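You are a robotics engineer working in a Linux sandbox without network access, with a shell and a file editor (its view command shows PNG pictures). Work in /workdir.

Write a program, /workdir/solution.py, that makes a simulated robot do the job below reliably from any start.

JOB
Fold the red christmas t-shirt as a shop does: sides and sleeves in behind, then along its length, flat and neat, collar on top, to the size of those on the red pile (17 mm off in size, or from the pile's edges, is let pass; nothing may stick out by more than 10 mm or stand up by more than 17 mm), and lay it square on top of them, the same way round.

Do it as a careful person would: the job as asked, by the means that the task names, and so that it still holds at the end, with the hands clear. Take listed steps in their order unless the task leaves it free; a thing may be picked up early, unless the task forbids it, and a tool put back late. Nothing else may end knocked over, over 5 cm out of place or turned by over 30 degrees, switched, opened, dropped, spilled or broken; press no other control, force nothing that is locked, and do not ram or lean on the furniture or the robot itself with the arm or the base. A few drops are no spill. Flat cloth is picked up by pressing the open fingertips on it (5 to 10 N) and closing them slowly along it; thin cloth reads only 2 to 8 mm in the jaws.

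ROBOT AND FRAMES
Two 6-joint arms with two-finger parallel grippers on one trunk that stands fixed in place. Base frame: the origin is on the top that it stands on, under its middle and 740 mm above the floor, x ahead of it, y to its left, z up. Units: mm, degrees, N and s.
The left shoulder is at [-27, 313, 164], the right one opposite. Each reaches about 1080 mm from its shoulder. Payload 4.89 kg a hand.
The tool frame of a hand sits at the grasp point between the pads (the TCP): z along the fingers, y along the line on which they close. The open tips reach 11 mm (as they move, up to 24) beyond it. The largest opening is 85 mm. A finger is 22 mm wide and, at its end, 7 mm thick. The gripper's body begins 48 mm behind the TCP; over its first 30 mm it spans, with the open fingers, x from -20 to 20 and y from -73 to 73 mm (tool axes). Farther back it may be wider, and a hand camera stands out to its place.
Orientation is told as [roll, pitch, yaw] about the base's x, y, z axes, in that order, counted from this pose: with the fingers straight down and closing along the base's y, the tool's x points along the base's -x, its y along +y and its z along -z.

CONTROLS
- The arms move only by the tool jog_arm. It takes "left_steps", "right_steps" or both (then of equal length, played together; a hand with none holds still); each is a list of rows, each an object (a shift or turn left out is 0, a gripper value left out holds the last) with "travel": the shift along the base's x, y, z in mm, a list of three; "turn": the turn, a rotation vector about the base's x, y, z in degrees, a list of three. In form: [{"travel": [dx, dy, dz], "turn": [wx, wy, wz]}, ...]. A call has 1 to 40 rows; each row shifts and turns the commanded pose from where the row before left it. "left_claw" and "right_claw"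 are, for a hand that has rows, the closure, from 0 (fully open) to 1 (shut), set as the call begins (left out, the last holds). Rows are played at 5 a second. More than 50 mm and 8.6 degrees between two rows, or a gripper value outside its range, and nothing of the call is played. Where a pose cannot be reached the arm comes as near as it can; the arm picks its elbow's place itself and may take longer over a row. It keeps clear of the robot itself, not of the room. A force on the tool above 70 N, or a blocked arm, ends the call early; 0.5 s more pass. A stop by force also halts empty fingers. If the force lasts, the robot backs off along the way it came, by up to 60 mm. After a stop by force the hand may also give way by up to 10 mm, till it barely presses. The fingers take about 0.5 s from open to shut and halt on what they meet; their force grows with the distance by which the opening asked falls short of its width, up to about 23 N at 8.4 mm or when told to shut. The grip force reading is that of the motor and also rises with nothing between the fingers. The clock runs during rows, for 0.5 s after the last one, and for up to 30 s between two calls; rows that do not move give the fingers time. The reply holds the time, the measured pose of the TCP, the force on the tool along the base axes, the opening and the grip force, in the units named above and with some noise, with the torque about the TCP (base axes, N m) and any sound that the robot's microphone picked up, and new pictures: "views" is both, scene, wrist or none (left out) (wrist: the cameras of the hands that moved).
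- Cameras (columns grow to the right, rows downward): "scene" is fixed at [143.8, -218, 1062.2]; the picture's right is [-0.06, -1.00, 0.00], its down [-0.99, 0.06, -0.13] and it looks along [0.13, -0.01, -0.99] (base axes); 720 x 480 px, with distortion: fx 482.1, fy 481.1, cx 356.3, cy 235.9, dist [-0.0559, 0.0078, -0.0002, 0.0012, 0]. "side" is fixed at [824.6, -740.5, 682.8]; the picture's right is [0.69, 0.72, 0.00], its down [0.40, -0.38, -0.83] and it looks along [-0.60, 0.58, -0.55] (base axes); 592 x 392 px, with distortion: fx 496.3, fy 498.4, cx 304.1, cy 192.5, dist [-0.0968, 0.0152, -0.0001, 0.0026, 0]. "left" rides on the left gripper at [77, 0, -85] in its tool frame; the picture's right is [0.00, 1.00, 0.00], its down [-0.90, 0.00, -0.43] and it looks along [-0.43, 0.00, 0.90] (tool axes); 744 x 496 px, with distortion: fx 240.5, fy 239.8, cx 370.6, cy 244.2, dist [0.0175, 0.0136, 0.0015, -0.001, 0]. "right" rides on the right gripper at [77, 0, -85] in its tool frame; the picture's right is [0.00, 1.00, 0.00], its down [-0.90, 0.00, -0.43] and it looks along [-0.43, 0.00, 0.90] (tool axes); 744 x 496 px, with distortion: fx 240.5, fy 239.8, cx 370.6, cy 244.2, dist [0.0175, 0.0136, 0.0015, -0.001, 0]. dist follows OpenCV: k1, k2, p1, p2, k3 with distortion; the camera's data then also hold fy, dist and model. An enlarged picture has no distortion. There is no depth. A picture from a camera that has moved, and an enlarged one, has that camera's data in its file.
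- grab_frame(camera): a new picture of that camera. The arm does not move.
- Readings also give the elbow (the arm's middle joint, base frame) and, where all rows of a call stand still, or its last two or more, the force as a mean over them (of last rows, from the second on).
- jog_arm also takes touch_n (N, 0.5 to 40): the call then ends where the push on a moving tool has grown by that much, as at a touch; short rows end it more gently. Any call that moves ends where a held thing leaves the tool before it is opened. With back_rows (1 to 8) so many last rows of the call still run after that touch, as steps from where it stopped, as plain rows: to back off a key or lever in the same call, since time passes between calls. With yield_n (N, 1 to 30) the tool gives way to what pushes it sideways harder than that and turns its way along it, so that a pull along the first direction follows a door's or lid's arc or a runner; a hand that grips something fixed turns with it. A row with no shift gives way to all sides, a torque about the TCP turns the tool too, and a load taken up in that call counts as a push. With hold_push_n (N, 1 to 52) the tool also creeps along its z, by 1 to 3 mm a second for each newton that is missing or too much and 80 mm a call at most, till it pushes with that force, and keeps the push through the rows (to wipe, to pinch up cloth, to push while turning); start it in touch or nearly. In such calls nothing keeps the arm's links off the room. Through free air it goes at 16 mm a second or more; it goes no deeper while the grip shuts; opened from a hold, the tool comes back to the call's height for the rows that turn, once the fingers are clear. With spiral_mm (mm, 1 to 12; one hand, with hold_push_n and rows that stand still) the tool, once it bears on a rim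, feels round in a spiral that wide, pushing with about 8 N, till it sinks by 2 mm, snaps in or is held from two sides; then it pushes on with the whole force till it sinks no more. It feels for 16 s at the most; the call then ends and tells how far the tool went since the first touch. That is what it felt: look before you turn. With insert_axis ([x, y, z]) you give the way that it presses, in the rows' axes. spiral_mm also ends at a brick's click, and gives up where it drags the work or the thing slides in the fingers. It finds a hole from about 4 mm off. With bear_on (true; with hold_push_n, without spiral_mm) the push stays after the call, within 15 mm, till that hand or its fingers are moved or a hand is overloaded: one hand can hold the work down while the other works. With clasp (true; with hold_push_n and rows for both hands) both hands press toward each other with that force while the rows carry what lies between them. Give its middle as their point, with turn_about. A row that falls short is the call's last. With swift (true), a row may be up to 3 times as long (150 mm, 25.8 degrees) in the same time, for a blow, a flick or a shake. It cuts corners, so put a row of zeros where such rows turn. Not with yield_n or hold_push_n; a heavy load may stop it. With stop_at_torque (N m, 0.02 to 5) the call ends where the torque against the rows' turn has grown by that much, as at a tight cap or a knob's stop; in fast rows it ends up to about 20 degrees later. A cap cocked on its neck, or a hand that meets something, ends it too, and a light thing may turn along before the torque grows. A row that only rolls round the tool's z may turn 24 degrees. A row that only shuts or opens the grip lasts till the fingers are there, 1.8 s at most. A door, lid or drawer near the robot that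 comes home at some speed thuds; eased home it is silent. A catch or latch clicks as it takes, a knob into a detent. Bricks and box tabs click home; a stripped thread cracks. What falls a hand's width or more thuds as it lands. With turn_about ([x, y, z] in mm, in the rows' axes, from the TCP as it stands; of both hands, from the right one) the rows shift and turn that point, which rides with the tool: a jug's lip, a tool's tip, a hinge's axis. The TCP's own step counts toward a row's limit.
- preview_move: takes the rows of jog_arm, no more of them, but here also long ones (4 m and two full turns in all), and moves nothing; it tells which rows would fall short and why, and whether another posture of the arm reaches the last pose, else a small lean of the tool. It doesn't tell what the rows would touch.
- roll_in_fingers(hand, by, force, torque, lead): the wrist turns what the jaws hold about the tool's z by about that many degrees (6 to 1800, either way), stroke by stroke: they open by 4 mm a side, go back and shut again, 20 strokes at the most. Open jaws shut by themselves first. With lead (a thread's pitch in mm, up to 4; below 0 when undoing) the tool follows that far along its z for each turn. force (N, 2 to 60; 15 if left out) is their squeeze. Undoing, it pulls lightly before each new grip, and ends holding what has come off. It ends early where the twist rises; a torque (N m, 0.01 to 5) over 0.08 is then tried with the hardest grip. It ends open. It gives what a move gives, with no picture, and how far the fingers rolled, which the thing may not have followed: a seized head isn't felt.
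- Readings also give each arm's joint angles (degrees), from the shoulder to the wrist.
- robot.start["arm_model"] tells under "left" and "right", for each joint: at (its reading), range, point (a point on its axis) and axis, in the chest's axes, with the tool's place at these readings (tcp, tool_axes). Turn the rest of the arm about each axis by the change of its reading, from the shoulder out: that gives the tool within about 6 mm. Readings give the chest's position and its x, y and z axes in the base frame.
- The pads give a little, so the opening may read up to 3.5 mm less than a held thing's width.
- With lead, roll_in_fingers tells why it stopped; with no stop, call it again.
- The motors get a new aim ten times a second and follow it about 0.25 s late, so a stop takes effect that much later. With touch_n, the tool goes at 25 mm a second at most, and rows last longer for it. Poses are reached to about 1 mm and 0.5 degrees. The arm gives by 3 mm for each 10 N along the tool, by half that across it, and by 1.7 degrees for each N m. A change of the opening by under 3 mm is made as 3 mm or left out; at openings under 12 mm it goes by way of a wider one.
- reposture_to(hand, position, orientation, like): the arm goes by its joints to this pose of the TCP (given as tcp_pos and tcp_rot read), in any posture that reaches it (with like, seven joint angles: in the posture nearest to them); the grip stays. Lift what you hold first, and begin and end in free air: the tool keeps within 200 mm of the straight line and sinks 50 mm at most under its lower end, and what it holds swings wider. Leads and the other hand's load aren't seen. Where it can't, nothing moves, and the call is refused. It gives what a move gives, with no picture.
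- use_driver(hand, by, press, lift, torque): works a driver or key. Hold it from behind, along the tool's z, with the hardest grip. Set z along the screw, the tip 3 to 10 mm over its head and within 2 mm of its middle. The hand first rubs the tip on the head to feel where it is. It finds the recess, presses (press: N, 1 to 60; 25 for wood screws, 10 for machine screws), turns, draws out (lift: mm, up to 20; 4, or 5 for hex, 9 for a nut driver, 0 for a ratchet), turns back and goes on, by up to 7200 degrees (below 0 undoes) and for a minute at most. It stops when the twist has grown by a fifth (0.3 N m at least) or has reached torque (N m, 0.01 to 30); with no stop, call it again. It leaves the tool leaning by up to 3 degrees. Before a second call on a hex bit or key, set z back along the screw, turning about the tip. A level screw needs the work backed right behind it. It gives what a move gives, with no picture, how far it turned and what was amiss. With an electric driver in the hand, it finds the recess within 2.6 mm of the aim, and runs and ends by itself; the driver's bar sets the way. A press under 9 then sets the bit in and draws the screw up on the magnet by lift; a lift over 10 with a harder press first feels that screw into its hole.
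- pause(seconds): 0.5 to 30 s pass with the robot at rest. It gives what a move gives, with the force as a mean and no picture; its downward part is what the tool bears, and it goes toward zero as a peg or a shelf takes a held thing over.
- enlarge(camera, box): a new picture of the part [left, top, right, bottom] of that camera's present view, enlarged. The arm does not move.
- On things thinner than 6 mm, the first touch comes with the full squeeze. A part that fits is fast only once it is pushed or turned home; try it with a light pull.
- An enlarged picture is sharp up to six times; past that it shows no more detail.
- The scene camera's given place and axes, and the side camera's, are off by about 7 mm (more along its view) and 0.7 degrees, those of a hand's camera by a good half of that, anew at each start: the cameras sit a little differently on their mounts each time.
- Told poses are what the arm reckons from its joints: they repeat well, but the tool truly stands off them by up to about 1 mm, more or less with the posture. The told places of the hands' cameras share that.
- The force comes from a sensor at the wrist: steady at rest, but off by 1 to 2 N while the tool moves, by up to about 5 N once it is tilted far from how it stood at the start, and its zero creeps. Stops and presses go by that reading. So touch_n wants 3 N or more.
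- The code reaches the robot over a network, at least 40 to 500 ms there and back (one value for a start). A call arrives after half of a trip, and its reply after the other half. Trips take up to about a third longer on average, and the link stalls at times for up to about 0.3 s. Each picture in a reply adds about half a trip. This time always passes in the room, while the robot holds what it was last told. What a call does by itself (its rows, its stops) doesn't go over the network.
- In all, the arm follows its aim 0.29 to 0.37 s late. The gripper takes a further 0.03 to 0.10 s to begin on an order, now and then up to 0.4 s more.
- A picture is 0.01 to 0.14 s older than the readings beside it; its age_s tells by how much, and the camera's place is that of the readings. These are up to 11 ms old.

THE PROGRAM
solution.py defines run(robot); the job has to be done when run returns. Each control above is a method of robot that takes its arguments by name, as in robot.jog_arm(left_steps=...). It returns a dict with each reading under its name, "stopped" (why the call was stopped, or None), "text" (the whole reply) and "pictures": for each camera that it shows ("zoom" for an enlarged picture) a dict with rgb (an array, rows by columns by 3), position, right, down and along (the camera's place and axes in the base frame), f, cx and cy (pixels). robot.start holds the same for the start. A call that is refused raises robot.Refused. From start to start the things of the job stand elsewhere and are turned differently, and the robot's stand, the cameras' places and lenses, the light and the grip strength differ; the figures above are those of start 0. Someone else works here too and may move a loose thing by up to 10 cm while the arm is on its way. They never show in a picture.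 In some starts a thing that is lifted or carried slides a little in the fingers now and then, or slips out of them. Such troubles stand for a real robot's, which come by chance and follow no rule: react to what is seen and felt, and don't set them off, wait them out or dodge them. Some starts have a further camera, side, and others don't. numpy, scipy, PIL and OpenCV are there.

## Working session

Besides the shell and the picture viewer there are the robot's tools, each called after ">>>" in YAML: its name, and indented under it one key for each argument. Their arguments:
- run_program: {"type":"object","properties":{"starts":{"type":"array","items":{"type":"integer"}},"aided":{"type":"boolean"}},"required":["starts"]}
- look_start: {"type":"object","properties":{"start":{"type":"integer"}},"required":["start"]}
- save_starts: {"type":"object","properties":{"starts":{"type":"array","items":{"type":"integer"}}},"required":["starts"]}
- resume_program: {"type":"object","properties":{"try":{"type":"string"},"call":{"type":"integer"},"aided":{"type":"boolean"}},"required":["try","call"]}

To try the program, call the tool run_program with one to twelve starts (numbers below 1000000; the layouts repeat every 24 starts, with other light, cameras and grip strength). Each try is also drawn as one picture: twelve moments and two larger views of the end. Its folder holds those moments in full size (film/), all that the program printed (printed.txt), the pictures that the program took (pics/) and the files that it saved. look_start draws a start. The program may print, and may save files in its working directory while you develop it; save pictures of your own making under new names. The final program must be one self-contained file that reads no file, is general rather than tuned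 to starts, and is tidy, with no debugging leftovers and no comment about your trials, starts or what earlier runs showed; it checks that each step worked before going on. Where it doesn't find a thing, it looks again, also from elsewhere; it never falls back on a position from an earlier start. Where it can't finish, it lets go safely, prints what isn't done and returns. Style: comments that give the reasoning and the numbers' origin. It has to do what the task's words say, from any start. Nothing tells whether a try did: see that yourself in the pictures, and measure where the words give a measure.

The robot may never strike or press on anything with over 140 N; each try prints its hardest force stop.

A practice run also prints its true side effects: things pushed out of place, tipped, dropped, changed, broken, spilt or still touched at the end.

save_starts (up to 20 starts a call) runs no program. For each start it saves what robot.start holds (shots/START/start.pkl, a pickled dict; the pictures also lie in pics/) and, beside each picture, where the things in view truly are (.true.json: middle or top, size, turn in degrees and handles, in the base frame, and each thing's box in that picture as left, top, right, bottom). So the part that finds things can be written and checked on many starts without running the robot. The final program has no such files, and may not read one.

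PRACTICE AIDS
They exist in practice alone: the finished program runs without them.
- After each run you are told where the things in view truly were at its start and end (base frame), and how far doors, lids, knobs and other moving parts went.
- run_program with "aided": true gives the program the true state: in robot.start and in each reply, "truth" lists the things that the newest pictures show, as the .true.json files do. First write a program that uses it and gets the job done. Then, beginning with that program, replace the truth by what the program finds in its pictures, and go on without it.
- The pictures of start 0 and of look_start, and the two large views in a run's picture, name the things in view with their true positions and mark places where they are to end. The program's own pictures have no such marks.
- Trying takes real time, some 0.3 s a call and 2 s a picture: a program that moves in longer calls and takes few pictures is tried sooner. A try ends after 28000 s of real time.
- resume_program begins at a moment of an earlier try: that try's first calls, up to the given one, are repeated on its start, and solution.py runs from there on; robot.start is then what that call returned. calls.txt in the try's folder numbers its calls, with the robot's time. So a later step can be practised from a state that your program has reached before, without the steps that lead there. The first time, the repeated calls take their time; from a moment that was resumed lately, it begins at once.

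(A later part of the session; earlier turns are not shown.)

```bash
cd /workdir; cat src/c_move.py src/par.py src/dev.py src/z_dev.py
```

```text
# ---------------------------------------------------------------------------
# Moving the arms
# ---------------------------------------------------------------------------

OPEN = 85.0                     # the largest opening
CLEAR = 90.0                    # fingertips this high pass over any heap of one shirt
Choice = namedtuple("Choice", "cost way hands gap")


def parked(hand, yaw=0.0):
    """Out of the way: ahead of the arm's own base and above all cloth, and so
    far out that its shoulder is swung away from the table's middle."""
    return at((340, 1.35 * BASES[hand, 1]), 260, yaw, give=IDLE)


def lowest(pose, gap):
    """The z of a pose at which its fingers touch the table. A leaning fingertip
    (22 mm wide) touches with its corner, and open fingers are shorter than
    shut ones by about gap^2 / 900."""
    sideways, lengthways = np.abs(heading(pose[3] + np.array([0, 90])) @ np.radians(pose[4:6]))
    return 11 * sideways + (gap / 2 + 5) * lengthways - gap ** 2 / 900


class Arms:
    """Both arms, with the poses and openings that were last asked of them."""

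    def __init__(self, robot):
        self.robot, self.reply = robot, robot.start
        self.poses, self.gaps, self.holding, self.walls = np.zeros((2, 6)), [OPEN, OPEN], [], []
        self.read_back()

    def reading(self, hand, name):
        return np.asarray(self.reply[HANDS[hand] + "_" + name], float)

    def read_back(self):
        """Take the measured poses for the commanded ones."""
        for hand in (0, 1):
            turn = Rotation.from_euler("xyz", self.reading(hand, "tcp_rot"), degrees=True)
            back = turn.apply(UP)
            lean = unit(back[:2]) * np.degrees(np.arccos(min(back[2], 1)))
            yaw = (Rotation.from_rotvec([*across(lean), 0], degrees=True).inv() * turn).as_rotvec(degrees=True)[2]
            yaw = self.poses[hand, 3] + wrap(yaw - self.poses[hand, 3])
            self.poses[hand] = np.r_[self.reading(hand, "tcp_pos") - TIP * back, yaw, lean]

    def here(self, hand, shift=(0, 0, 0), give=HOLDING):
        return np.r_[self.poses[hand] + np.r_[shift, 0, 0, 0], give]

    @staticmethod
    def rows(poses, step, turn_step):
        """Both hands' rows from the first pair of poses through the others."""
        rows, frames = [[], []], [tcp_frame(p) for p in poses[0]]
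        for start, end in zip(poses, poses[1:]):
            change = end - start
            turn = np.abs(change[:, 3]) + length(change[:, 4:])
            count = int(np.ceil(max((length(change[:, :3]) + 0.45 * turn).max() / step, turn.max() / turn_step) - 0.01))
            for k in range(1, count + 1):
                for hand in (0, 1):
                    place, rot = tcp_frame(start[hand] + change[hand] * k / count)
                    rows[hand].append({"travel": (place - frames[hand][0]).tolist(),
                                       "turn": (rot * frames[hand][1].inv()).as_rotvec(degrees=True).tolist()})
                    frames[hand] = place, rot
        return rows

    def in_reach(self, poses):
        """Whether the robot's own check passes the way from here too."""
        for coarse in (1, 1.5, 2, 3, 5):
            left, right = self.rows([self.poses, *poses], 45 * coarse, 10 * coarse)
            if len(left) <= 40:
                break
        text = self.robot.preview_move(left_steps=left, right_steps=right)["text"] if left else ""
        if "fall short" in text: log("    preview", len(left), text[:350])  # DEV
        return "fall short" not in text

    def plan(self, tracks):
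        """A free way from here through {hand: waypoints}, and its cost. A hand
        without a track steps aside if it is empty and in the way."""
        count = len(next(iter(tracks.values())))
        way = []
        for hand in (0, 1):
            aside = HOLDING if hand in self.holding or self.poses[hand, 2] < CLEAR - 5 else (150, 150, 0, 90, 30, 30)
            way.append([self.here(hand, give=np.zeros(6))]
                       + list(tracks.get(hand, [self.here(hand, give=aside)] * count)))
        # The balls are only a likeness: where the robot objects, more room is left.
        for margin in (14, 26, 40):
            poses, cost, room = make_room(np.stack(way, 1), self.gaps, self.walls, False, margin)
            if room < 0:
                break
            if self.in_reach(poses[1:]):
                return poses[1:], cost
        raise Trouble("there is no free way")

    def play(self, poses, step=45, gaps=(), rest=0, mend=True, **options):
        """Go through pairs of poses, by at most `step` mm a row, with new
        openings {hand: gap}; then stand still for `rest` rows."""
        for hand in gaps:
            self.gaps[hand] = gaps[hand]
        rows = [some + [{}] * max(rest, not some) for some in self.rows([self.poses, *poses], step, 8)]
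        self.poses, short = poses[-1].copy(), False
        for k in range(0, len(rows[0]), 40):
            for hand, name in enumerate(HANDS):
                options.update({name + "_steps": rows[hand][k:k + 40], name + "_claw": 1 - self.gaps[hand] / OPEN})
            self.reply = self.robot.jog_arm(**options)
            trace_reply(self)  # DEV
            short |= "out of reach" in self.reply["text"]
            if self.reply["stopped"]:
                self.read_back()
                if "touch_n" in options:
                    return
                raise Trouble("a move ended early: %s" % self.reply["stopped"])
        if short:
            # Falling short on the way does no harm if the hands get there in the end.
            self.read_back()
            off = np.abs(self.poses - poses[-1]).max()
            log("short", self.poses - poses[-1])  # DEV
            if off > (25 if mend else 5):
                raise Trouble("a place is out of reach")
            if off > 2 and mend:
                self.play(poses[-1:], mend=False)

    def move(self, tracks, **options):
        self.play(self.plan(tracks)[0], **options)

    def shift(self, shifts, **options):
        """Short straight moves: {hand: [dx, dy, dz]}."""
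        self.move({hand: [self.here(hand, shift)] for hand, shift in shifts.items()}, **options)

    def way_to(self, goals):
        """Poses by which empty hands go up, over and through {hand: waypoints};
        where that way is barred, they go higher or by their parking places."""
        rise = {h: self.here(h, (0, 0, max(0, CLEAR - self.poses[h, 2])), ALOFT) for h in goals}
        tries = []
        for detour in (0, 1, 2):
            tracks = {}
            for h, goal in goals.items():
                via = [np.r_[rise[h][:6] + (goal[0] - rise[h])[:6] * t, PASSING] for t in (1 / 3, 2 / 3)]
                for point in via:
                    point[2], point[8] = max(point[2], CLEAR + 20) + 120 * (detour == 1), 0
                    if detour == 2:
                        point[:3] = parked(h)[:3]
                tracks[h] = [rise[h], *via, *goal]
            try:
                tries.append(self.plan(tracks))
            except Trouble:
                continue
            if tries[-1][1] < 20:
                break
        if not tries:
            raise Trouble("there is no free way")
        return min(tries, key=lambda found: found[1])[0]

    def choices(self, way, gap, orders=None, loaded=False, margin=14.0, behind=False):
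        """Share out the tracks of a way [n, 1 or 2, 12] among the hands. The
        jaws close alike at yaws half a turn apart, so those are tried too.
        Gives each Choice that can be bent to be free, the least strained first."""
        way, choices = np.array(way), []
        for order in orders or ([(0, 1), (1, 0)] if way.shape[1] == 2 else [(0,), (1,)]):
            if len(order) == 2 and (way[:, order[1], 1] - way[:, order[0], 1]).max() > 150:
                continue            # the arms would cross
            turned = []
            for k, hand in enumerate(order):
                options = [way[:, k] + np.eye(12)[3] * 180 * n for n in range(-3, 4)]
                turned.append([t for t in options if arm_shape(hand, t[:, :6], gap)[1][:, 2].min() > -70])
            for tracks in itertools.product(*turned):
                pairs = np.array([[self.here(h) if h in self.holding else parked(h) for h in (0, 1)]] * len(way))
                pairs[:, order] = np.stack(tracks, 1)
                pairs[..., :6], cost, room = make_room(pairs, [gap, gap], self.walls, loaded, margin, behind)
                if room >= 5:
                    cost += sum(abs(pairs[0, h, 3] - self.poses[h, 3]) for h in order) / 200
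                    choices.append(Choice(cost, pairs, list(order), gap))
        return sorted(choices, key=lambda choice: choice.cost)

    def choose(self, way, gap, orders=None):
        for choice in self.choices(way, gap, orders):
            log("choice", choice.cost, choice.hands)  # DEV
            return choice
        raise Trouble("the hands can't reach there")

    def approach(self, choice):
        """Poses by which the hands come to the choice's first waypoints."""
        first, hands = choice.way[0], choice.hands
        goals = {h: [np.r_[first[h, :2], max(CLEAR, first[h, 2] + 60), first[h, 3:6], ALOFT], first[h]] for h in hands}
        for other in {0, 1} - set(hands) - set(self.holding):
            goals[other] = [first[other]] * 2
        for hand in hands:
            self.gaps[hand] = choice.gap
        return self.way_to(goals)

    def press(self, choice, thickness=0.0):
        """Press the fingertips on the cloth at the choice's first waypoints."""
        hands, gap = choice.hands, choice.gap
        *over, last = self.approach(choice)

        def down_to(z):
            target = last.copy()
            for h in hands:
                target[h, 2] += z + thickness + lowest(last[h], gap)
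            return target

        self.play([*over, down_to(30), down_to(8), down_to(0)])
        for _ in range(4):
            # The arm gives 0.3 mm a newton; 5 to 10 N are wanted.
            missing = np.array([7.5 - self.reading(h, "wrist_force")[2] for h in hands])
            if np.abs(missing).max() < 2.5:
                return
            target = self.poses.copy()
            target[hands, 2] -= 0.3 * missing
            self.play([target])

    def pinch(self, choice, outward, thickness=0.0, least=0.8):
        """Press and close; `outward` points from each hold to the cloth's edge.
        The jaws then have to read more than `least`."""
        hands, gap = choice.hands, choice.gap
        self.press(choice, thickness)
        target = self.poses.copy()
        target[hands, 2] += [lowest(target[h], 0) - lowest(target[h], gap) for h in hands]
        self.play([target], gaps={h: 0 for h in hands}, rest=3)
        self.holding += hands
        if not self.holds(least):
            self.release(30 * outward, gap, hands, 20)
            raise Missed("the fingers did not catch the cloth")

    def holds(self, least=0.8):
        # Empty jaws read 0; this cloth reads 1.5 mm or more.
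        return all(self.reading(h, "finger_gap") > least for h in self.holding)

    def check_hold(self, least=0.8):
        if not self.holds(least):
            raise Trouble("the cloth has slipped from a hand")

    def follow(self, way, **options):
        """Carry the cloth through pairs of waypoints."""
        self.move(dict(enumerate(zip(*way))), **options)
        self.check_hold()

    def stretch(self, most):
        """Draw the hands apart till the cloth is taut. Gives their distance."""
        apart = self.poses[0, :2] - self.poses[1, :2]
        shift = np.r_[unit(apart) * (most - length(apart)) / 2, 0]
        self.shift({0: shift, 1: -shift}, step=8, touch_n=3)
        self.read_back()
        self.check_hold()
        log("span", length(self.poses[0, :2] - self.poses[1, :2]))  # DEV
        return length(self.poses[0, :2] - self.poses[1, :2])

    def release(self, wipe=(0, 0), gap=30.0, hands=None, rise=0.0):
        """Open a little, and rise clear. The edge that was held stands between
        the jaws; a low stroke of each hand by `wipe` lays it down first."""
        hands = list(self.holding if hands is None else hands)
        self.holding = [h for h in self.holding if h not in hands]
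        if hands:
            self.play([self.poses], gaps={h: gap for h in hands})
            self.move({h: [self.here(h, (*stroke, rise)), self.here(h, (*stroke, 50), ALOFT)]
                       for h, stroke in zip(hands, np.broadcast_to(wipe, (len(hands), 2)))}, step=14)

    def set_down(self, place):
        """After trouble: lower whatever is still held at a place, let go and rise."""
        self.read_back()
        holding = [h for h in self.holding if self.reading(h, "finger_gap") > 0.5]
        if holding and self.poses[holding, 2].max() > CLEAR:
            shift = place - self.poses[holding, :2].mean(0)
            for tracks in ({h: [self.here(h, (0, 0, max(0, 450 - self.poses[h, 2])), ALOFT),
                                self.here(h, (*shift, max(0, 450 - self.poses[h, 2])), ALOFT),
                                self.here(h, (*shift, CLEAR - self.poses[h, 2]), ALOFT)] for h in holding},
                           {h: [self.here(h, (0, 0, CLEAR - self.poses[h, 2]), PASSING)] for h in holding}):
                with contextlib.suppress(Trouble):
                    self.move(tracks)
                    break
        with contextlib.suppress(Trouble):
            self.release(hands=[h for h in (0, 1) if h in self.holding or self.poses[h, 2] < CLEAR - 5])
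P=dict(lays=14,attempts=2,tmax=330,stop='',loose=45,hgap=28,hbite=8,width=3,longer=7,lnear=38,lfar=55,lwipe=50,collarx=320,inu=60,hu=178,
 short=10,trim=0,trimz=22,sidez=13,swipe=0,srel=30,
 pgap=54,poff=9,drag=10,over=12,endz=12,pwipe=55,prel=30,pleast=5.0,hleast=3.5,relay=1,survey=0)
VARS={2:dict(hu=195),8:dict(hu=195),16:dict(hu=195),6:dict(swipe=15),14:dict(swipe=15)}
P.update(VARS.get(START,{}))
import os, time, traceback, pickle
START=int(os.getcwd().split('start')[-1]) if 'start' in os.getcwd() else 0
LAY=START%24; VAR=START//24
def log(*a):
    f1=lambda x:np.round(np.asarray(x,float),2 if np.abs(x).max()<2 else 0 if np.size(x)>3 and np.abs(x).max()>50 else 1).tolist() if isinstance(x,(np.ndarray,float,np.floating)) and np.size(x) else [f'{q.name}:{q.lineno}' for q in x] if isinstance(x,list) and x and hasattr(x[0],'lineno') else tuple(f1(y) for y in x) if isinstance(x,tuple) else x
    with open('log.txt','a') as f: print(*[str(f1(x)).replace('.0,',',').replace('.0]',']') for x in a],file=f)
def trace_reply(s):
    l=s.reply; I=lambda v:str([int(round(x)) for x in v]).replace(' ','')
    names=[f.name for f in traceback.extract_stack()[-7:-1] if f.name not in ('play','move','jog','run','job','shift')]
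    log('  ','/'.join(names[-2:]),l['time_s'],*[f"| {I(s.poses[k])} F{I(l[h+'_wrist_force'])} {l[h+'_finger_gap']}/{l[h+'_grip_force']:.0f}" for k,h in enumerate(HANDS)])
    ex=[x for x in l['text'].split('\n') if not x.startswith(('left_','right_','chest','time_s','left joints','right joints','stops so','picture')) and 'as much as was asked' not in x]
    if ex and ex!=['']: log('    !',str(ex)[:260])
    global TRUTH
    for t in l.get('truth') or []:
        if 'own_corners' in t and 'christmas' in t['name']: TRUTH=t; log('    T',t.get('own_corners'),t.get('neck'),t.get('lies_open'),t.get('top_z'))
TRUTH={}; COUNT=[0]
def snap(name,view,z,c,half,lines=(),dots=()):
    s=half/200; g=np.stack(np.meshgrid(c[0]+half-s*np.arange(400),c[1]+half-s*np.arange(400),indexing='ij'),-1)
    im=cv2.remap(view.picture['rgb'],*(np.float32(v) for v in view.pixels(g,z)),cv2.INTER_CUBIC)[:,:,::-1].copy()
    px=lambda p:np.round((np.array(c)+half-p)/s)[...,::-1].astype(np.int32)
    for l in lines: cv2.polylines(im,[px(l)],True,(255,255,0))
    for p,col in dots: cv2.circle(im,tuple(map(int,px(p))),0,col,-1)
    for k,p in enumerate(TRUTH.get('own_corners',[]) if name=='shirt' else []): cv2.circle(im,tuple(map(int,px(np.array(p[:2])))),4,(0,255,255) if k<2 else (255,255,0),-1)
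    cv2.putText(im,f"top {TRUTH.get('top_z')}",(300,392),0,.5,(0,255,255),1)
    COUNT[0]+=1; cv2.imwrite(f's{COUNT[0]:02d}_{name}.png',im); log('snap',COUNT[0],name,'top',TRUTH.get('top_z'))
def snap_sight(s):
    o=s.outline; half=max(170,np.ptp(o,axis=0).max()/2+45)
    dots=[(p,(0,255,0) if e<9 else (255,0,0)) for p,e in zip(s.frame(*PATTERN.T),s.off)] if s.frame else []
    snap(s.name,s.view,s.z,(o.min(0)+o.max(0))/2,half,dots=dots+[(p,(0,255,255)) for p in o[~s.seen]])
def side_zoom(A,name,c,half):
    p=SIDE or A.robot.start['pictures'].get('side')
    if p is None: return
    X=np.array([*c,20])[:3]-p['position']; z=X@p['along']
    u=p['cx']+p['f']*(X@p['right'])/z; v=p['cy']+p['f']*(X@p['down'])/z; d=half*p['f']/z; H,W=392,592
    try:
        q=A.robot.enlarge(camera='side',box=[int(max(0,u-d)),int(max(0,v-d*.8)),int(min(W,u+d)),int(min(H,v+d*.8))])
        COUNT[0]+=1; cv2.imwrite(f's{COUNT[0]:02d}_z{name}.png',q['pictures']['zoom']['rgb'][:,:,::-1])
    except Exception as e: log('zoom',str(e)[:100])
SIDE=None
class Done(Exception): pass
def save_table(t):
    d={k:v for k,v in t.__dict__.items() if k!='arms'}; d['pile']=(t.pile.corners(),t.pile.axis)
    p=t.arms.robot.start['pictures'].get('side'); d['sidecam']=d.get('sidecam') or (p and {k:v for k,v in p.items() if k!='rgb'})
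    pickle.dump(d,open('table.pkl','wb'))
def hand_zoom(A,name):
    side_zoom(A,name,(*A.poses[np.argmax(np.abs(A.poses[:,1])),:2],20),90)
def wrists(A,name):
    for h in HANDS:
        p=A.robot.grab_frame(camera=h)['pictures'][h]; COUNT[0]+=1; cv2.imwrite(f's{COUNT[0]:02d}_w{name}{h[0]}.png',p['rgb'][:,:,::-1])
        pickle.dump((p,A.poses.copy()),open(f'w{COUNT[0]:02d}_{name}{h[0]}.pkl','wb'))
def log_truth(table):
    T=table.arms.robot.grab_frame(camera="scene").get("truth") or []
    s=[t for t in T if 'christmas' in t['name']]; p=sorted([t for t in T if 'folded' in t['name']],key=lambda t:-t['centre'][2])
    if s and p:
        f=Frame(p[0]['centre'][:2],heading(p[0]['yaw']+90.)); c=f.local(np.array(s[0]['corners'],float)[:,:2])
        log("TRUTH corners",c,"thick",s[0]['top_z']-42,"neck",f.local(np.array(s[0]['neck'][:2],float)),"pile err",f.local(table.pile.origin),float(wrap(angle(table.pile.axis)-angle(f.axis))))
_run=run
def run(robot):
    t0=time.time(); c0=time.process_time()
    try: _run(robot)
    except Done: pass
    except Exception as e: log('EXC',traceback.format_exc()[-900:]); print('EXC',str(e)[:150])
    log('real',time.time()-t0,time.process_time()-c0)
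```

```bash
cd /workdir; cat src/d_see.py src/e_table.py
```

```text
# ---------------------------------------------------------------------------
# Seeing. Pictures are redrawn as maps of a level plane, in base coordinates.
# ---------------------------------------------------------------------------

CELL = 1.5                      # mm; about a hand camera's pixel from 360 mm
MAP = np.stack(np.meshgrid(np.arange(-150, 720, CELL), np.arange(-680, 680, CELL), indexing="ij"), -1)
SPACING = 4.0                   # mm between the points of an outline


class Frame:
    """A place and a direction on the table: w counts along it, u to its right."""

    def __init__(self, origin, axis):
        self.origin, self.axis = np.array(origin, float), unit(axis)
        self.right = -across(self.axis)

    def __call__(self, u, w):
        return self.origin + np.multiply.outer(u, self.right) + np.multiply.outer(w, self.axis)

    def local(self, points):
        return (points - self.origin) @ np.stack([self.right, self.axis], -1)


class Box(Frame):
    """The smallest rectangle round some points, its axis nearest to `hint`."""

    def __init__(self, points, hint):
        turn = cv2.minAreaRect(points.astype(np.float32))[2]
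        axes = heading(turn + 90.0 * np.arange(4))
        super().__init__((0, 0), axes[np.argmax(axes @ hint)])
        inside = self.local(points)
        self.origin = self(*(inside.min(0) + inside.max(0)) / 2)
        self.size = np.ptp(inside, axis=0)

    def corners(self, margin=0.0):
        return self(*(np.array([[-1, -1], [1, -1], [1, 1], [-1, 1]]) * (self.size / 2 + margin)).T)

    def distance(self, points):
        """How far points lie outside the rectangle (below 0 inside)."""
        out = np.abs(self.local(points)) - self.size / 2
        return length(np.maximum(out, 0)) + np.minimum(out.max(-1), 0)


def cells(points):
    """Points as OpenCV wants them on a map."""
    return np.round((points - MAP[0, 0]) / CELL)[..., ::-1].astype(np.int32)


def filled(polygon):
    return cv2.fillPoly(np.zeros(MAP.shape[:2], np.uint8), [cells(polygon)], 1) > 0


def resampled(loop):
    """A closed line as evenly spaced points, anticlockwise."""
    if (across(loop) * np.roll(loop, -1, 0)).sum() < 0:
        loop = loop[::-1]
    loop = np.r_[loop, loop[:1]]
    arc = np.r_[0, np.cumsum(length(np.diff(loop, axis=0)))]
    steps = np.arange(0, arc[-1] - SPACING / 2, SPACING)
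    return np.stack([np.interp(steps, arc, loop[:, k]) for k in (0, 1)], -1)


def outward(loop, reach=2):
    return -across(unit(np.roll(loop, -reach, 0) - np.roll(loop, reach, 0)))


def outlines(mask, least_area):
    """The outlines of a mask's patches, largest first."""
    found = cv2.findContours(mask.astype(np.uint8), cv2.RETR_EXTERNAL, cv2.CHAIN_APPROX_NONE)[0]
    loops = []
    for contour in sorted(found, key=cv2.contourArea, reverse=True):
        if cv2.contourArea(contour) * CELL ** 2 >= least_area:
            loop = MAP[contour[:, 0, 1], contour[:, 0, 0]]
            loop = resampled(ndimage.gaussian_filter1d(loop, 1.0, axis=0, mode="wrap"))
            loops.append(loop + outward(loop) * CELL / 2)   # the contour runs through the last cells inside
    return loops


def redness(rgb):
    """About 0.7 on the cloth and near 0 on the table, in light and shade alike."""
    return (rgb[..., 0] - rgb[..., 1:].max(-1)) / (rgb[..., 0] + 8)


RED = 0.3                       # the redness of an even mix of cloth and table


class View:
    """A picture with its camera; `mount` corrects the camera's told place
    (mm) and axes (degrees), and `balls` are the robot's links at the time."""

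    def __init__(self, picture, mount=np.zeros(6), balls=STAND_BALLS, radii=STAND_RADIUS):
        self.picture, self.balls, self.radii = picture, balls, radii
        axes = np.stack([picture[k] for k in ("right", "down", "along")], -1)
        self.place = picture["position"] + axes @ mount[:3]
        self.axes = axes @ Rotation.from_rotvec(mount[3:], degrees=True).as_matrix()
        self.maps = {}

    def pixels(self, points, z):
        p = self.picture
        ray = (points - self.place[:2]) @ self.axes[:2] + (z - self.place[2]) * self.axes[2]
        x, y = (ray[..., k] / np.maximum(ray[..., 2], 1) for k in (0, 1))
        k1, k2, p1, p2, k3 = p.get("dist", np.zeros(5))
        r2 = np.minimum(x * x + y * y, 5)
        scale = 1 + r2 * (k1 + r2 * (k2 + r2 * k3))
        return (p["f"] * (x * scale + 2 * p1 * x * y + p2 * (r2 + 2 * x * x)) + p["cx"],
                p.get("fy", p["f"]) * (y * scale + p1 * (r2 + 2 * y * y) + 2 * p2 * x * y) + p["cy"])

    def map(self, z):
        """The colours of the plane at height z; black outside the picture."""
        if z not in self.maps:
            columns, rows = (np.float32(v) for v in self.pixels(MAP, z))
            rgb = cv2.remap(np.float32(self.picture["rgb"]), columns, rows, cv2.INTER_LINEAR)
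            self.maps[z] = cv2.GaussianBlur(rgb, (0, 0), 0.8)
        return self.maps[z]

    def red(self, z):
        return ndimage.binary_opening(redness(self.map(z)) > RED)

    def shows(self, points, z):
        """Whether points are in the picture and not behind the robot."""
        columns, rows = self.pixels(points, z)
        height, width = self.picture["rgb"].shape[:2]
        rays = np.c_[points, np.full(len(points), z)] - self.place
        balls = self.balls - self.place
        depth = unit(rays) @ balls.T
        hidden = ((depth > self.radii + 40) & (depth < length(rays)[:, None])
                  & (length(balls) ** 2 - depth ** 2 < self.radii ** 2)).any(1)
        return ~hidden & (columns > 5) & (columns < width - 5) & (rows > 5) & (rows < height - 5)

    def onto(self, points, z, new_z):
        """Where points of the map at height z lie if they truly are at new_z."""
        return self.place[:2] + (points - self.place[:2]) * (new_z - self.place[2]) / (z - self.place[2])

    def trees(self, z):
        """The middles of the printed trees: green patches on a white disc."""
        rgb = self.map(z)
        green = (rgb[..., 1] - rgb[..., 0]) / (rgb[..., 1] + 8) > 0.13
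        green &= rgb[..., 1] > rgb[..., 2]
        labels, count = ndimage.label(ndimage.binary_closing(ndimage.binary_opening(green), iterations=5))
        areas = np.bincount(labels.ravel()) * CELL ** 2
        return [MAP[labels == k].mean(0) for k in range(1, count + 1) if 500 < areas[k] < 5000]


# ---------------------------------------------------------------------------
# The shirt and the pile
# ---------------------------------------------------------------------------

# Half of the shirt as it lies flat, measured in pictures: u from its middle
# line, w from its hem.
HEM_CORNER, ARMPIT, CUFF_CORNER = np.array([160.0, 0]), np.array([162.0, 257]), np.array([200.0, 250])
SLEEVE_TIP, SHOULDER, NECK = np.array([243.0, 338]), np.array([130.0, 400]), np.array([47.0, 437])
HALF = np.array([HEM_CORNER, ARMPIT, CUFF_CORNER, SLEEVE_TIP, SHOULDER, NECK, (25, 429), (0, 427)])
PATTERN = resampled(np.r_[HALF, HALF[-2::-1] * (-1, 1)])
PRINT_RADIUS, PRINT_W = 67.0, 280.0
FOLDED = np.array([182.0, 222.0])   # only to know the pile by; its size is then measured


def find_pile(view, z):
    """Among the printed trees, the one that a red rectangle surrounds best:
    (score from 0 to 1, the tree's place, the rectangle), or None."""
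    u, w = (g.ravel() for g in np.meshgrid(np.arange(-125, 126, 6.0), np.arange(-145, 146, 6.0)))
    tree_w = -55.0                  # the tree lies this far from the pile's middle, away from the collar
    out = np.maximum(np.abs(u) - FOLDED[0] / 2, np.abs(w) - FOLDED[1] / 2)
    disc = np.hypot(u, w - tree_w) - PRINT_RADIUS
    inside, outside = (out < -6) & (disc > 6) & (w < 90), (out > 8) | (disc < -8)
    red, best = view.red(z), None
    for tree in view.trees(z):
        for turn in range(0, 360, 4):
            frame = Frame(tree - tree_w * heading(turn), heading(turn))
            column, row = np.clip(cells(frame(u, w)), 0, np.array(red.shape[::-1]) - 1).T
            score = red[row, column][inside].mean() - red[row, column][outside].mean()
            if best is None or score > best[0]:
                best = score, tree, frame
    if best is None:
        return None
    return best[0], best[1], Box(best[2](*(FOLDED / 2 * [[-1, -1], [1, -1], [1, 1], [-1, 1]]).T), best[2].axis)


def depth_in(loop, points):
    """How far points lie inside an outline (below 0 outside)."""
    distance, nearest = spatial.cKDTree(loop).query(points)
    return distance * np.sign(((loop[nearest] - points) * outward(loop)[nearest]).sum(-1))


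CLOTH_Z = 3.0                   # the height of a flat shirt's outline


class Sight:
    """The shirt in one picture: its outline, and which points of it are true
    edges rather than the end of what shows."""

    def __init__(self, view, red, outline, seen):
        self.view, self.red, self.outline, self.seen = view, red, outline, seen
        self.middle = MAP[filled(outline)].mean(0)
        self.search, self.normals = spatial.cKDTree(outline), outward(outline)
        self.frame = self.off = None

    def compare(self, model, frame):
        """For each point of a model outline: its place, the nearest point of
        this outline, and how far off that is (99 if it is no such edge)."""
        points = frame(*model.T)
        off, nearest = self.search.query(points)
        facing = ((frame(*outward(model).T) - frame.origin) * self.normals[nearest]).sum(1)
        return points, nearest, np.where(self.seen[nearest] & (facing > 0.7), off, 99)

    def settle(self, model, frame, part=1.0):
        """Shift and turn a frame till that part of the model lies on the outline."""
        for tolerance in (20, 14, 10, 7, 7):
            points, nearest, off = self.compare(model, frame)
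            weight, normal = part * np.exp(-(off / tolerance) ** 2 / 2), self.normals[nearest]
            middle = np.average(points, 0, part + np.zeros(len(points)))
            rows = np.c_[normal, (across(points - middle) * normal).sum(1) / 200]
            error = ((self.outline[nearest] - points) * normal).sum(1)
            step = np.linalg.solve((rows.T * weight) @ rows + 0.5 * np.eye(3), (rows.T * weight) @ error)
            frame = Frame(frame.origin + step[:2] + across(frame.origin - middle) * step[2] / 200,
                          frame.axis + across(frame.axis) * step[2] / 200)
        return frame

    def guesses(self):
        """Frames in which 160 mm of the outline look like the pattern round a corner."""
        window, count = np.arange(-20, 21), len(self.outline)
        pieces = (self.outline @ (1, 1j))[(np.arange(count)[:, None] + window) % count]
        middles = pieces.mean(1)
        pieces = pieces - middles[:, None]
        for corner in [c * (side, 1) for c in (HEM_CORNER, SLEEVE_TIP, NECK) for side in (-1, 1)]:
            piece = (PATTERN @ (1, 1j))[(np.argmin(length(PATTERN - corner)) + window) % len(PATTERN)]
            match = pieces @ np.conj(piece - piece.mean())
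            misfit = (np.abs(pieces) ** 2).sum(1) - 2 * np.abs(match)
            dips = np.flatnonzero(misfit == ndimage.minimum_filter1d(misfit, 15, mode="wrap"))
            for k in dips[np.argsort(misfit[dips])][:4]:
                turn = match[k] / abs(match[k])
                origin = middles[k] - turn * piece.mean()
                yield Frame((origin.real, origin.imag), (-turn.imag, turn.real))

    def fit(self, flat_x, guesses):
        """Lay the flat pattern on the outline so that as much of it as possible
        agrees. Only between the two flat_x need the cloth lie flat."""
        self.seen = self.seen & (self.outline[:, 0] > flat_x[0])

        def score(frame):
            points, _, off = self.compare(PATTERN, frame)
            stray = depth_in(PATTERN, frame.local(self.outline)) < -25
            missing = (depth_in(self.outline, points) < -20) & (points[:, 0] > flat_x[0] + 30) & (points[:, 0] < flat_x[1])
            return np.exp(-(off / 8) ** 2 / 2).sum() - 0.3 * stray.sum() - 0.4 * missing.sum()

        self.frame = max((self.settle(PATTERN, guess) for guess in guesses), key=score)
        self.off = self.compare(PATTERN, self.frame)[2]
        snap_sight(self)  # DEV

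    def agreement(self, part):
        """The share of a part of the pattern that the outline follows."""
        return (self.off[part] < 9).sum() / max(len(self.off[part]), 1)

    def print_shows(self, frame):
        """Whether the cloth is not all red where the print would be."""
        inside = ndimage.binary_erosion(filled(self.outline), iterations=5)
        inside &= length(MAP - frame(0, PRINT_W)) < PRINT_RADIUS + 10
        return (inside & ~self.red).sum() * CELL ** 2 > 120

    def hem(self):
        """A straight edge from whose ends two sides run off squarely, the
        trunk's width apart, can only be the hem. Gives those ends, or None."""
        line, count = self.outline, len(self.outline)
        sharp = self.sharpness(8)
        corners = np.flatnonzero((sharp == ndimage.maximum_filter1d(sharp, 13, mode="wrap")) & (sharp > 7))
        found = []
        for i, j in itertools.permutations(corners, 2):
            frame = Frame(line[i], across(line[j] - line[i]))
            bow = np.abs(frame.local(line[np.arange(i, i + (j - i) % count) % count])[:, 1]).max()
            sides = np.array([frame.local(line[k % count]) for k in (i - np.arange(8, 26), j + np.arange(8, 26))])
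            slant = np.abs(angle(sides[:, -1] - sides[:, 0]) - 90).max()
            width = np.diff(sides[..., 0].mean(1))[0]
            # Room is left for a turned corner, and for pleats along the trunk.
            if bow < 32 and slant < 25 and -30 < width - 2 * HEM_CORNER[0] < 12:
                found.append((bow + slant, i, j))
        return line[list(min(found)[1:])] if found else None

    def sharpness(self, reach):
        """How far each point stands out from the chord between its neighbours."""
        chord = (np.roll(self.outline, reach, 0) + np.roll(self.outline, -reach, 0)) / 2
        return ((self.outline - chord) * self.normals).sum(1)

    def tip(self, k):
        """Outline point k as a tip: its place and the way into the cloth."""
        near = self.outline[(k + np.arange(-12, 13)) % len(self.outline)]
        return self.outline[k], unit(near.mean(0) - self.outline[k])

    def farthest(self, direction, near, reach):
        """The outline's tip in a direction, within reach of a place; or None."""
        close = length(self.outline - near) < reach
        if close.any():
            return self.tip(np.argmax(np.where(close, self.outline @ direction, -np.inf)))
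        return None

    def corner(self, local):
        """The outline's tip at a corner of the pattern, if that corner lies flat."""
        place, near = self.frame(*local), length(PATTERN - local) < 50
        tip = self.farthest(self.frame(*unit(local - (0, 200))) - self.frame.origin, place, 50)
        if tip is None or not self.seen.any():
            return None
        # A pleat may have shifted the corner; it then still has the pattern's shape.
        off = spatial.cKDTree(self.outline[self.seen]).query(self.frame(*PATTERN[near].T) + tip[0] - place)[0]
        return tip if self.agreement(near) > 0.6 or (off < 8).mean() > 0.85 else None

    def tips(self):
        """The outline's tips, those that stand out most first."""
        score = length(self.outline - self.middle) + 2 * self.sharpness(10)
        score = np.where(ndimage.minimum_filter1d(self.seen, 5, mode="wrap"), score, 0)
        peaks = np.flatnonzero((score == ndimage.maximum_filter1d(score, 21, mode="wrap")) & (score > 0))
        return [self.tip(k) for k in peaks[np.argsort(-score[peaks])]]


class Table:
    """The table's far end, the pile and the shirt, as the hand cameras show them."""

    def __init__(self, arms):
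        self.arms, self.mounts = arms, np.zeros((2, 6))
        self.fence(520.0)           # room for a first look; the far side may be a wall
        views = [self.look(np.array([260.0, 110 * s]), 380, hand, 90 * s) for hand, s in ((0, 1), (1, -1))]
        self.find_end(views)
        self.top = 40.0             # a first guess at the pile's height
        self.search_pile(views)
        self.calibrate()
        self.measure_pile()

    def fence(self, wall):
        # A wall behind the robot is out of the cameras' sight; it can be no
        # nearer than the pole of the scene camera, which leans back to x = -205.
        self.wall = wall
        self.arms.walls = [(np.array([1.0, 0, 0]), wall - 8), (np.array([-1.0, 0, 0]), 205.0)]

    def look(self, place, z, hand=None, yaw=0.0):
        """A picture of a place, with the fingertips at height z. A lean of 15
        degrees and this lead put the place in the middle of what the fingers
        leave free."""
        arms = self.arms
        hand = int(place[1] < 0) if hand is None else hand
        tips = np.minimum(place + heading(yaw) * (63 + 0.14 * z), (self.wall - 130, np.inf))
        goals = {hand: at(tips, z, yaw, 15 * heading(yaw), VIEWING)}
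        if 1 - hand not in arms.holding:
            goals[1 - hand] = parked(1 - hand, np.clip(arms.poses[1 - hand, 3], -100, 100))
        arms.gaps[hand] = OPEN
        arms.play(arms.way_to({h: [goal] for h, goal in goals.items()}), rest=1)
        arms.read_back()
        return self.view(hand)

    def view(self, hand):
        """A picture from where that hand is now."""
        arms = self.arms
        picture = arms.robot.grab_frame(camera=HANDS[hand])["pictures"][HANDS[hand]]
        balls = np.concatenate([arm_shape(h, arms.poses[h], arms.gaps[h])[0] for h in (0, 1)] + [STAND_BALLS])
        # The radii hold a safety margin of about a fifth that hides nothing.
        return View(picture, self.mounts[hand], balls, 0.8 * np.r_[BALL_RADIUS, BALL_RADIUS, STAND_RADIUS])

    def find_end(self, views):
        """The table ends where the colour steps most along x: at the dark foot
        of a wall, or at an edge beyond which the bluish floor shows."""
        part = (MAP[:, 0, 0] > 330)[:, None], np.abs(MAP[0, :, 1]) < 330
        part = np.ix_(np.flatnonzero(part[0]), np.flatnonzero(part[1])[::6])
        places, steps = MAP[part], []
        for view in views:
            rgb = view.map(0)[part]
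            bare = view.shows(places.reshape(-1, 2), 0).reshape(places.shape[:2])
            bare = ndimage.binary_erosion(bare & (redness(rgb) < RED) & (rgb.min(-1) > 40), np.ones((9, 1)))
            step = ndimage.gaussian_filter1d(np.log(rgb + 5), 2, axis=0, order=1)
            steps.append(np.ma.masked_array(step, np.dstack([~bare] * 3)))
        steps = np.ma.concatenate(steps, 1)
        profile = np.ma.median(steps, axis=1).filled(0) * (steps.count(1) > 10)
        k = np.argmax(length(profile))
        red, _, blue = profile[max(k - 10, 0):k + 10].sum(0)
        self.end = places[k, 0, 0]
        # Blue gains about 18 % on red over an edge, and nothing on a wall.
        self.fence(2000.0 if blue - red > 0.08 else self.end - 8)
        # Up to here a hand can pinch: on the table, and with room for its knuckles.
        self.reach = min(self.end - 20, self.wall - 70)
        log("end", self.end, float(blue - red))  # DEV

    def search_pile(self, views):
        """Find the pile in these pictures, or else in pictures from elsewhere."""
        places = [np.array([x, y]) for x in (180.0, 380.0) for y in (250.0, -250.0)]
        while True:
            found = [f for f in (find_pile(view, self.top) for view in views) if f and f[0] > 0.55]
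            if found:
                _, self.tree, self.pile = max(found, key=lambda f: f[0])
                return
            if not places:
                raise Trouble("the pile is not to be seen")
            views = [self.look(places.pop(0), 380)]

    def calibrate(self):
        """Both cameras look at the pile's tree from several sides. That gives
        the errors of their mounts, and the pile's height."""
        # Near the robot, the tree is hidden from some sides by an arm's shoulder.
        sights, inwards = [], -np.sign(self.tree[1])
        stations = ((90, 320, 0, 80), (0, 220, -60, 180), (0, 220, -60, -20), (-90, 320, 0, 80),
                    (0, 300, -120, 80), (45, 260, -40, 120), (-45, 260, -40, 120), (0, 380, -100, 0))
        for hand in (0, 1):
            count = len(sights)
            for yaw, z, ahead, aside in stations:
                place = np.array([max(self.tree[0], 220) + ahead, self.tree[1] + inwards * aside])
                with contextlib.suppress(Trouble):
                    view = self.look(place, z, hand, yaw * (1, -1)[hand])
                    sights += [(hand, view.picture, np.array(view.pixels(tree, self.top)))
                               for tree in view.trees(self.top) if length(tree - self.tree) < 30
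                               and view.shows(tree + 32 * heading(np.arange(0.0, 360, 45)), self.top).all()]
                if len(sights) >= count + 4:
                    break

        def misfit(x):
            # The mounts err by about 4 mm and 0.4 degrees; a tree is found to 0.5 px.
            mounts = x[3:].reshape(2, 6)
            errors = [(View(picture, mounts[hand]).pixels(x[:2], x[2]) - pixel) / 0.5 for hand, picture, pixel in sights]
            return np.concatenate(errors + [(x[:3] - start[:3]) / (30, 30, 10), (mounts / [3, 3, 3, 0.3, 0.3, 0.3]).ravel()])

        start = np.r_[self.tree, self.top, np.zeros(12)]
        best = optimize.least_squares(misfit, start, loss="soft_l1", f_scale=2).x
        self.tree, self.top, self.mounts = best[:2], best[2], best[3:].reshape(2, 6)
        log("calib", len(sights), best, misfit(best)[:2 * len(sights)] / 2)  # DEV

    def measure_pile(self):
        """The pile's top, from straight above, where its sides don't show."""
        for _ in range(3):
            view = self.look(self.pile.origin + (10, 0), 300)
            found = find_pile(view, self.top)
            if not found or found[0] < 0.55:
                self.search_pile([])
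                continue
            moved = length(found[2].origin - self.pile.origin)
            _, self.tree, self.pile = found
            patch = outlines(view.red(self.top) & filled(self.pile.corners(14)), 0)[0]
            if moved < 40 and view.shows(patch, self.top).mean() > 0.9:
                self.pile = Box(patch, self.pile.axis)
                break
        # The shirt is folded on the other side of the table, beyond `border`.
        self.side = -np.sign(self.pile.origin[1])
        self.border = (self.side * self.pile.corners()[:, 1]).max()
        log("pile", self.pile.origin, float(angle(self.pile.axis)) - 90, self.pile.size, self.top, self.tree, self.pile.local(self.tree))  # DEV
        snap("pile", view, self.top, self.pile.origin, 160, [self.pile.corners()])  # DEV

    def place(self, x, out):
        """The place at x, `out` mm to the working side."""
        return np.array([x, self.side * out], float)

    def can_pinch(self, places):
        """Whether open fingers (22 mm either way) stay on the table and off the pile."""
        return np.all((self.pile.distance(places) > 32) & (places[..., 0] < self.end - 14))

    def resting_place(self):
        """Where the shirt is put down after trouble."""
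        return self.place(min(320, self.end - 130), self.border + 230)

    def sight(self, view, z=CLOTH_Z, near=None):
        """The largest red patch beside the pile, or the one at a place; or None."""
        corners = self.pile.corners(8)
        corners = np.r_[view.onto(corners, self.top, z), view.onto(self.pile.corners(14), 0, z)]
        pile = filled(cv2.convexHull(np.float32(corners))[:, 0])
        red = view.red(z)
        loops = outlines(red & ~pile, 3000)
        if not loops:
            return None
        outline = loops[0] if near is None else max(loops, key=lambda loop: depth_in(loop, near))
        beside = outline + 7 * outward(outline)
        column, row = np.clip(cells(beside), 0, np.array(red.shape[::-1]) - 1).T
        seen = view.shows(beside, z) & ~pile[row, column] & (outline[:, 0] < self.end - 3)
        return Sight(view, red, outline, seen)

    def shirt(self, place, z=380, edge_z=CLOTH_Z, name="shirt"):
        """Look at the shirt; again if it is elsewhere or partly out of sight."""
        elsewhere = [self.place(x, out) for x, out in ((280, 250), (280, -50), (280, -330), (80, 200))]
        for _ in range(6):
            sight = self.sight(self.look(place, z), edge_z)
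            if sight is None:
                if not elsewhere:
                    break
                place, z = elsewhere.pop(0), 380
            elif sight.seen.all() or length(sight.middle - place) < 70:
                sight.name, sight.z = name, edge_z  # DEV
                return sight
            else:
                place = sight.middle
        raise Trouble("the shirt is not to be seen")
```

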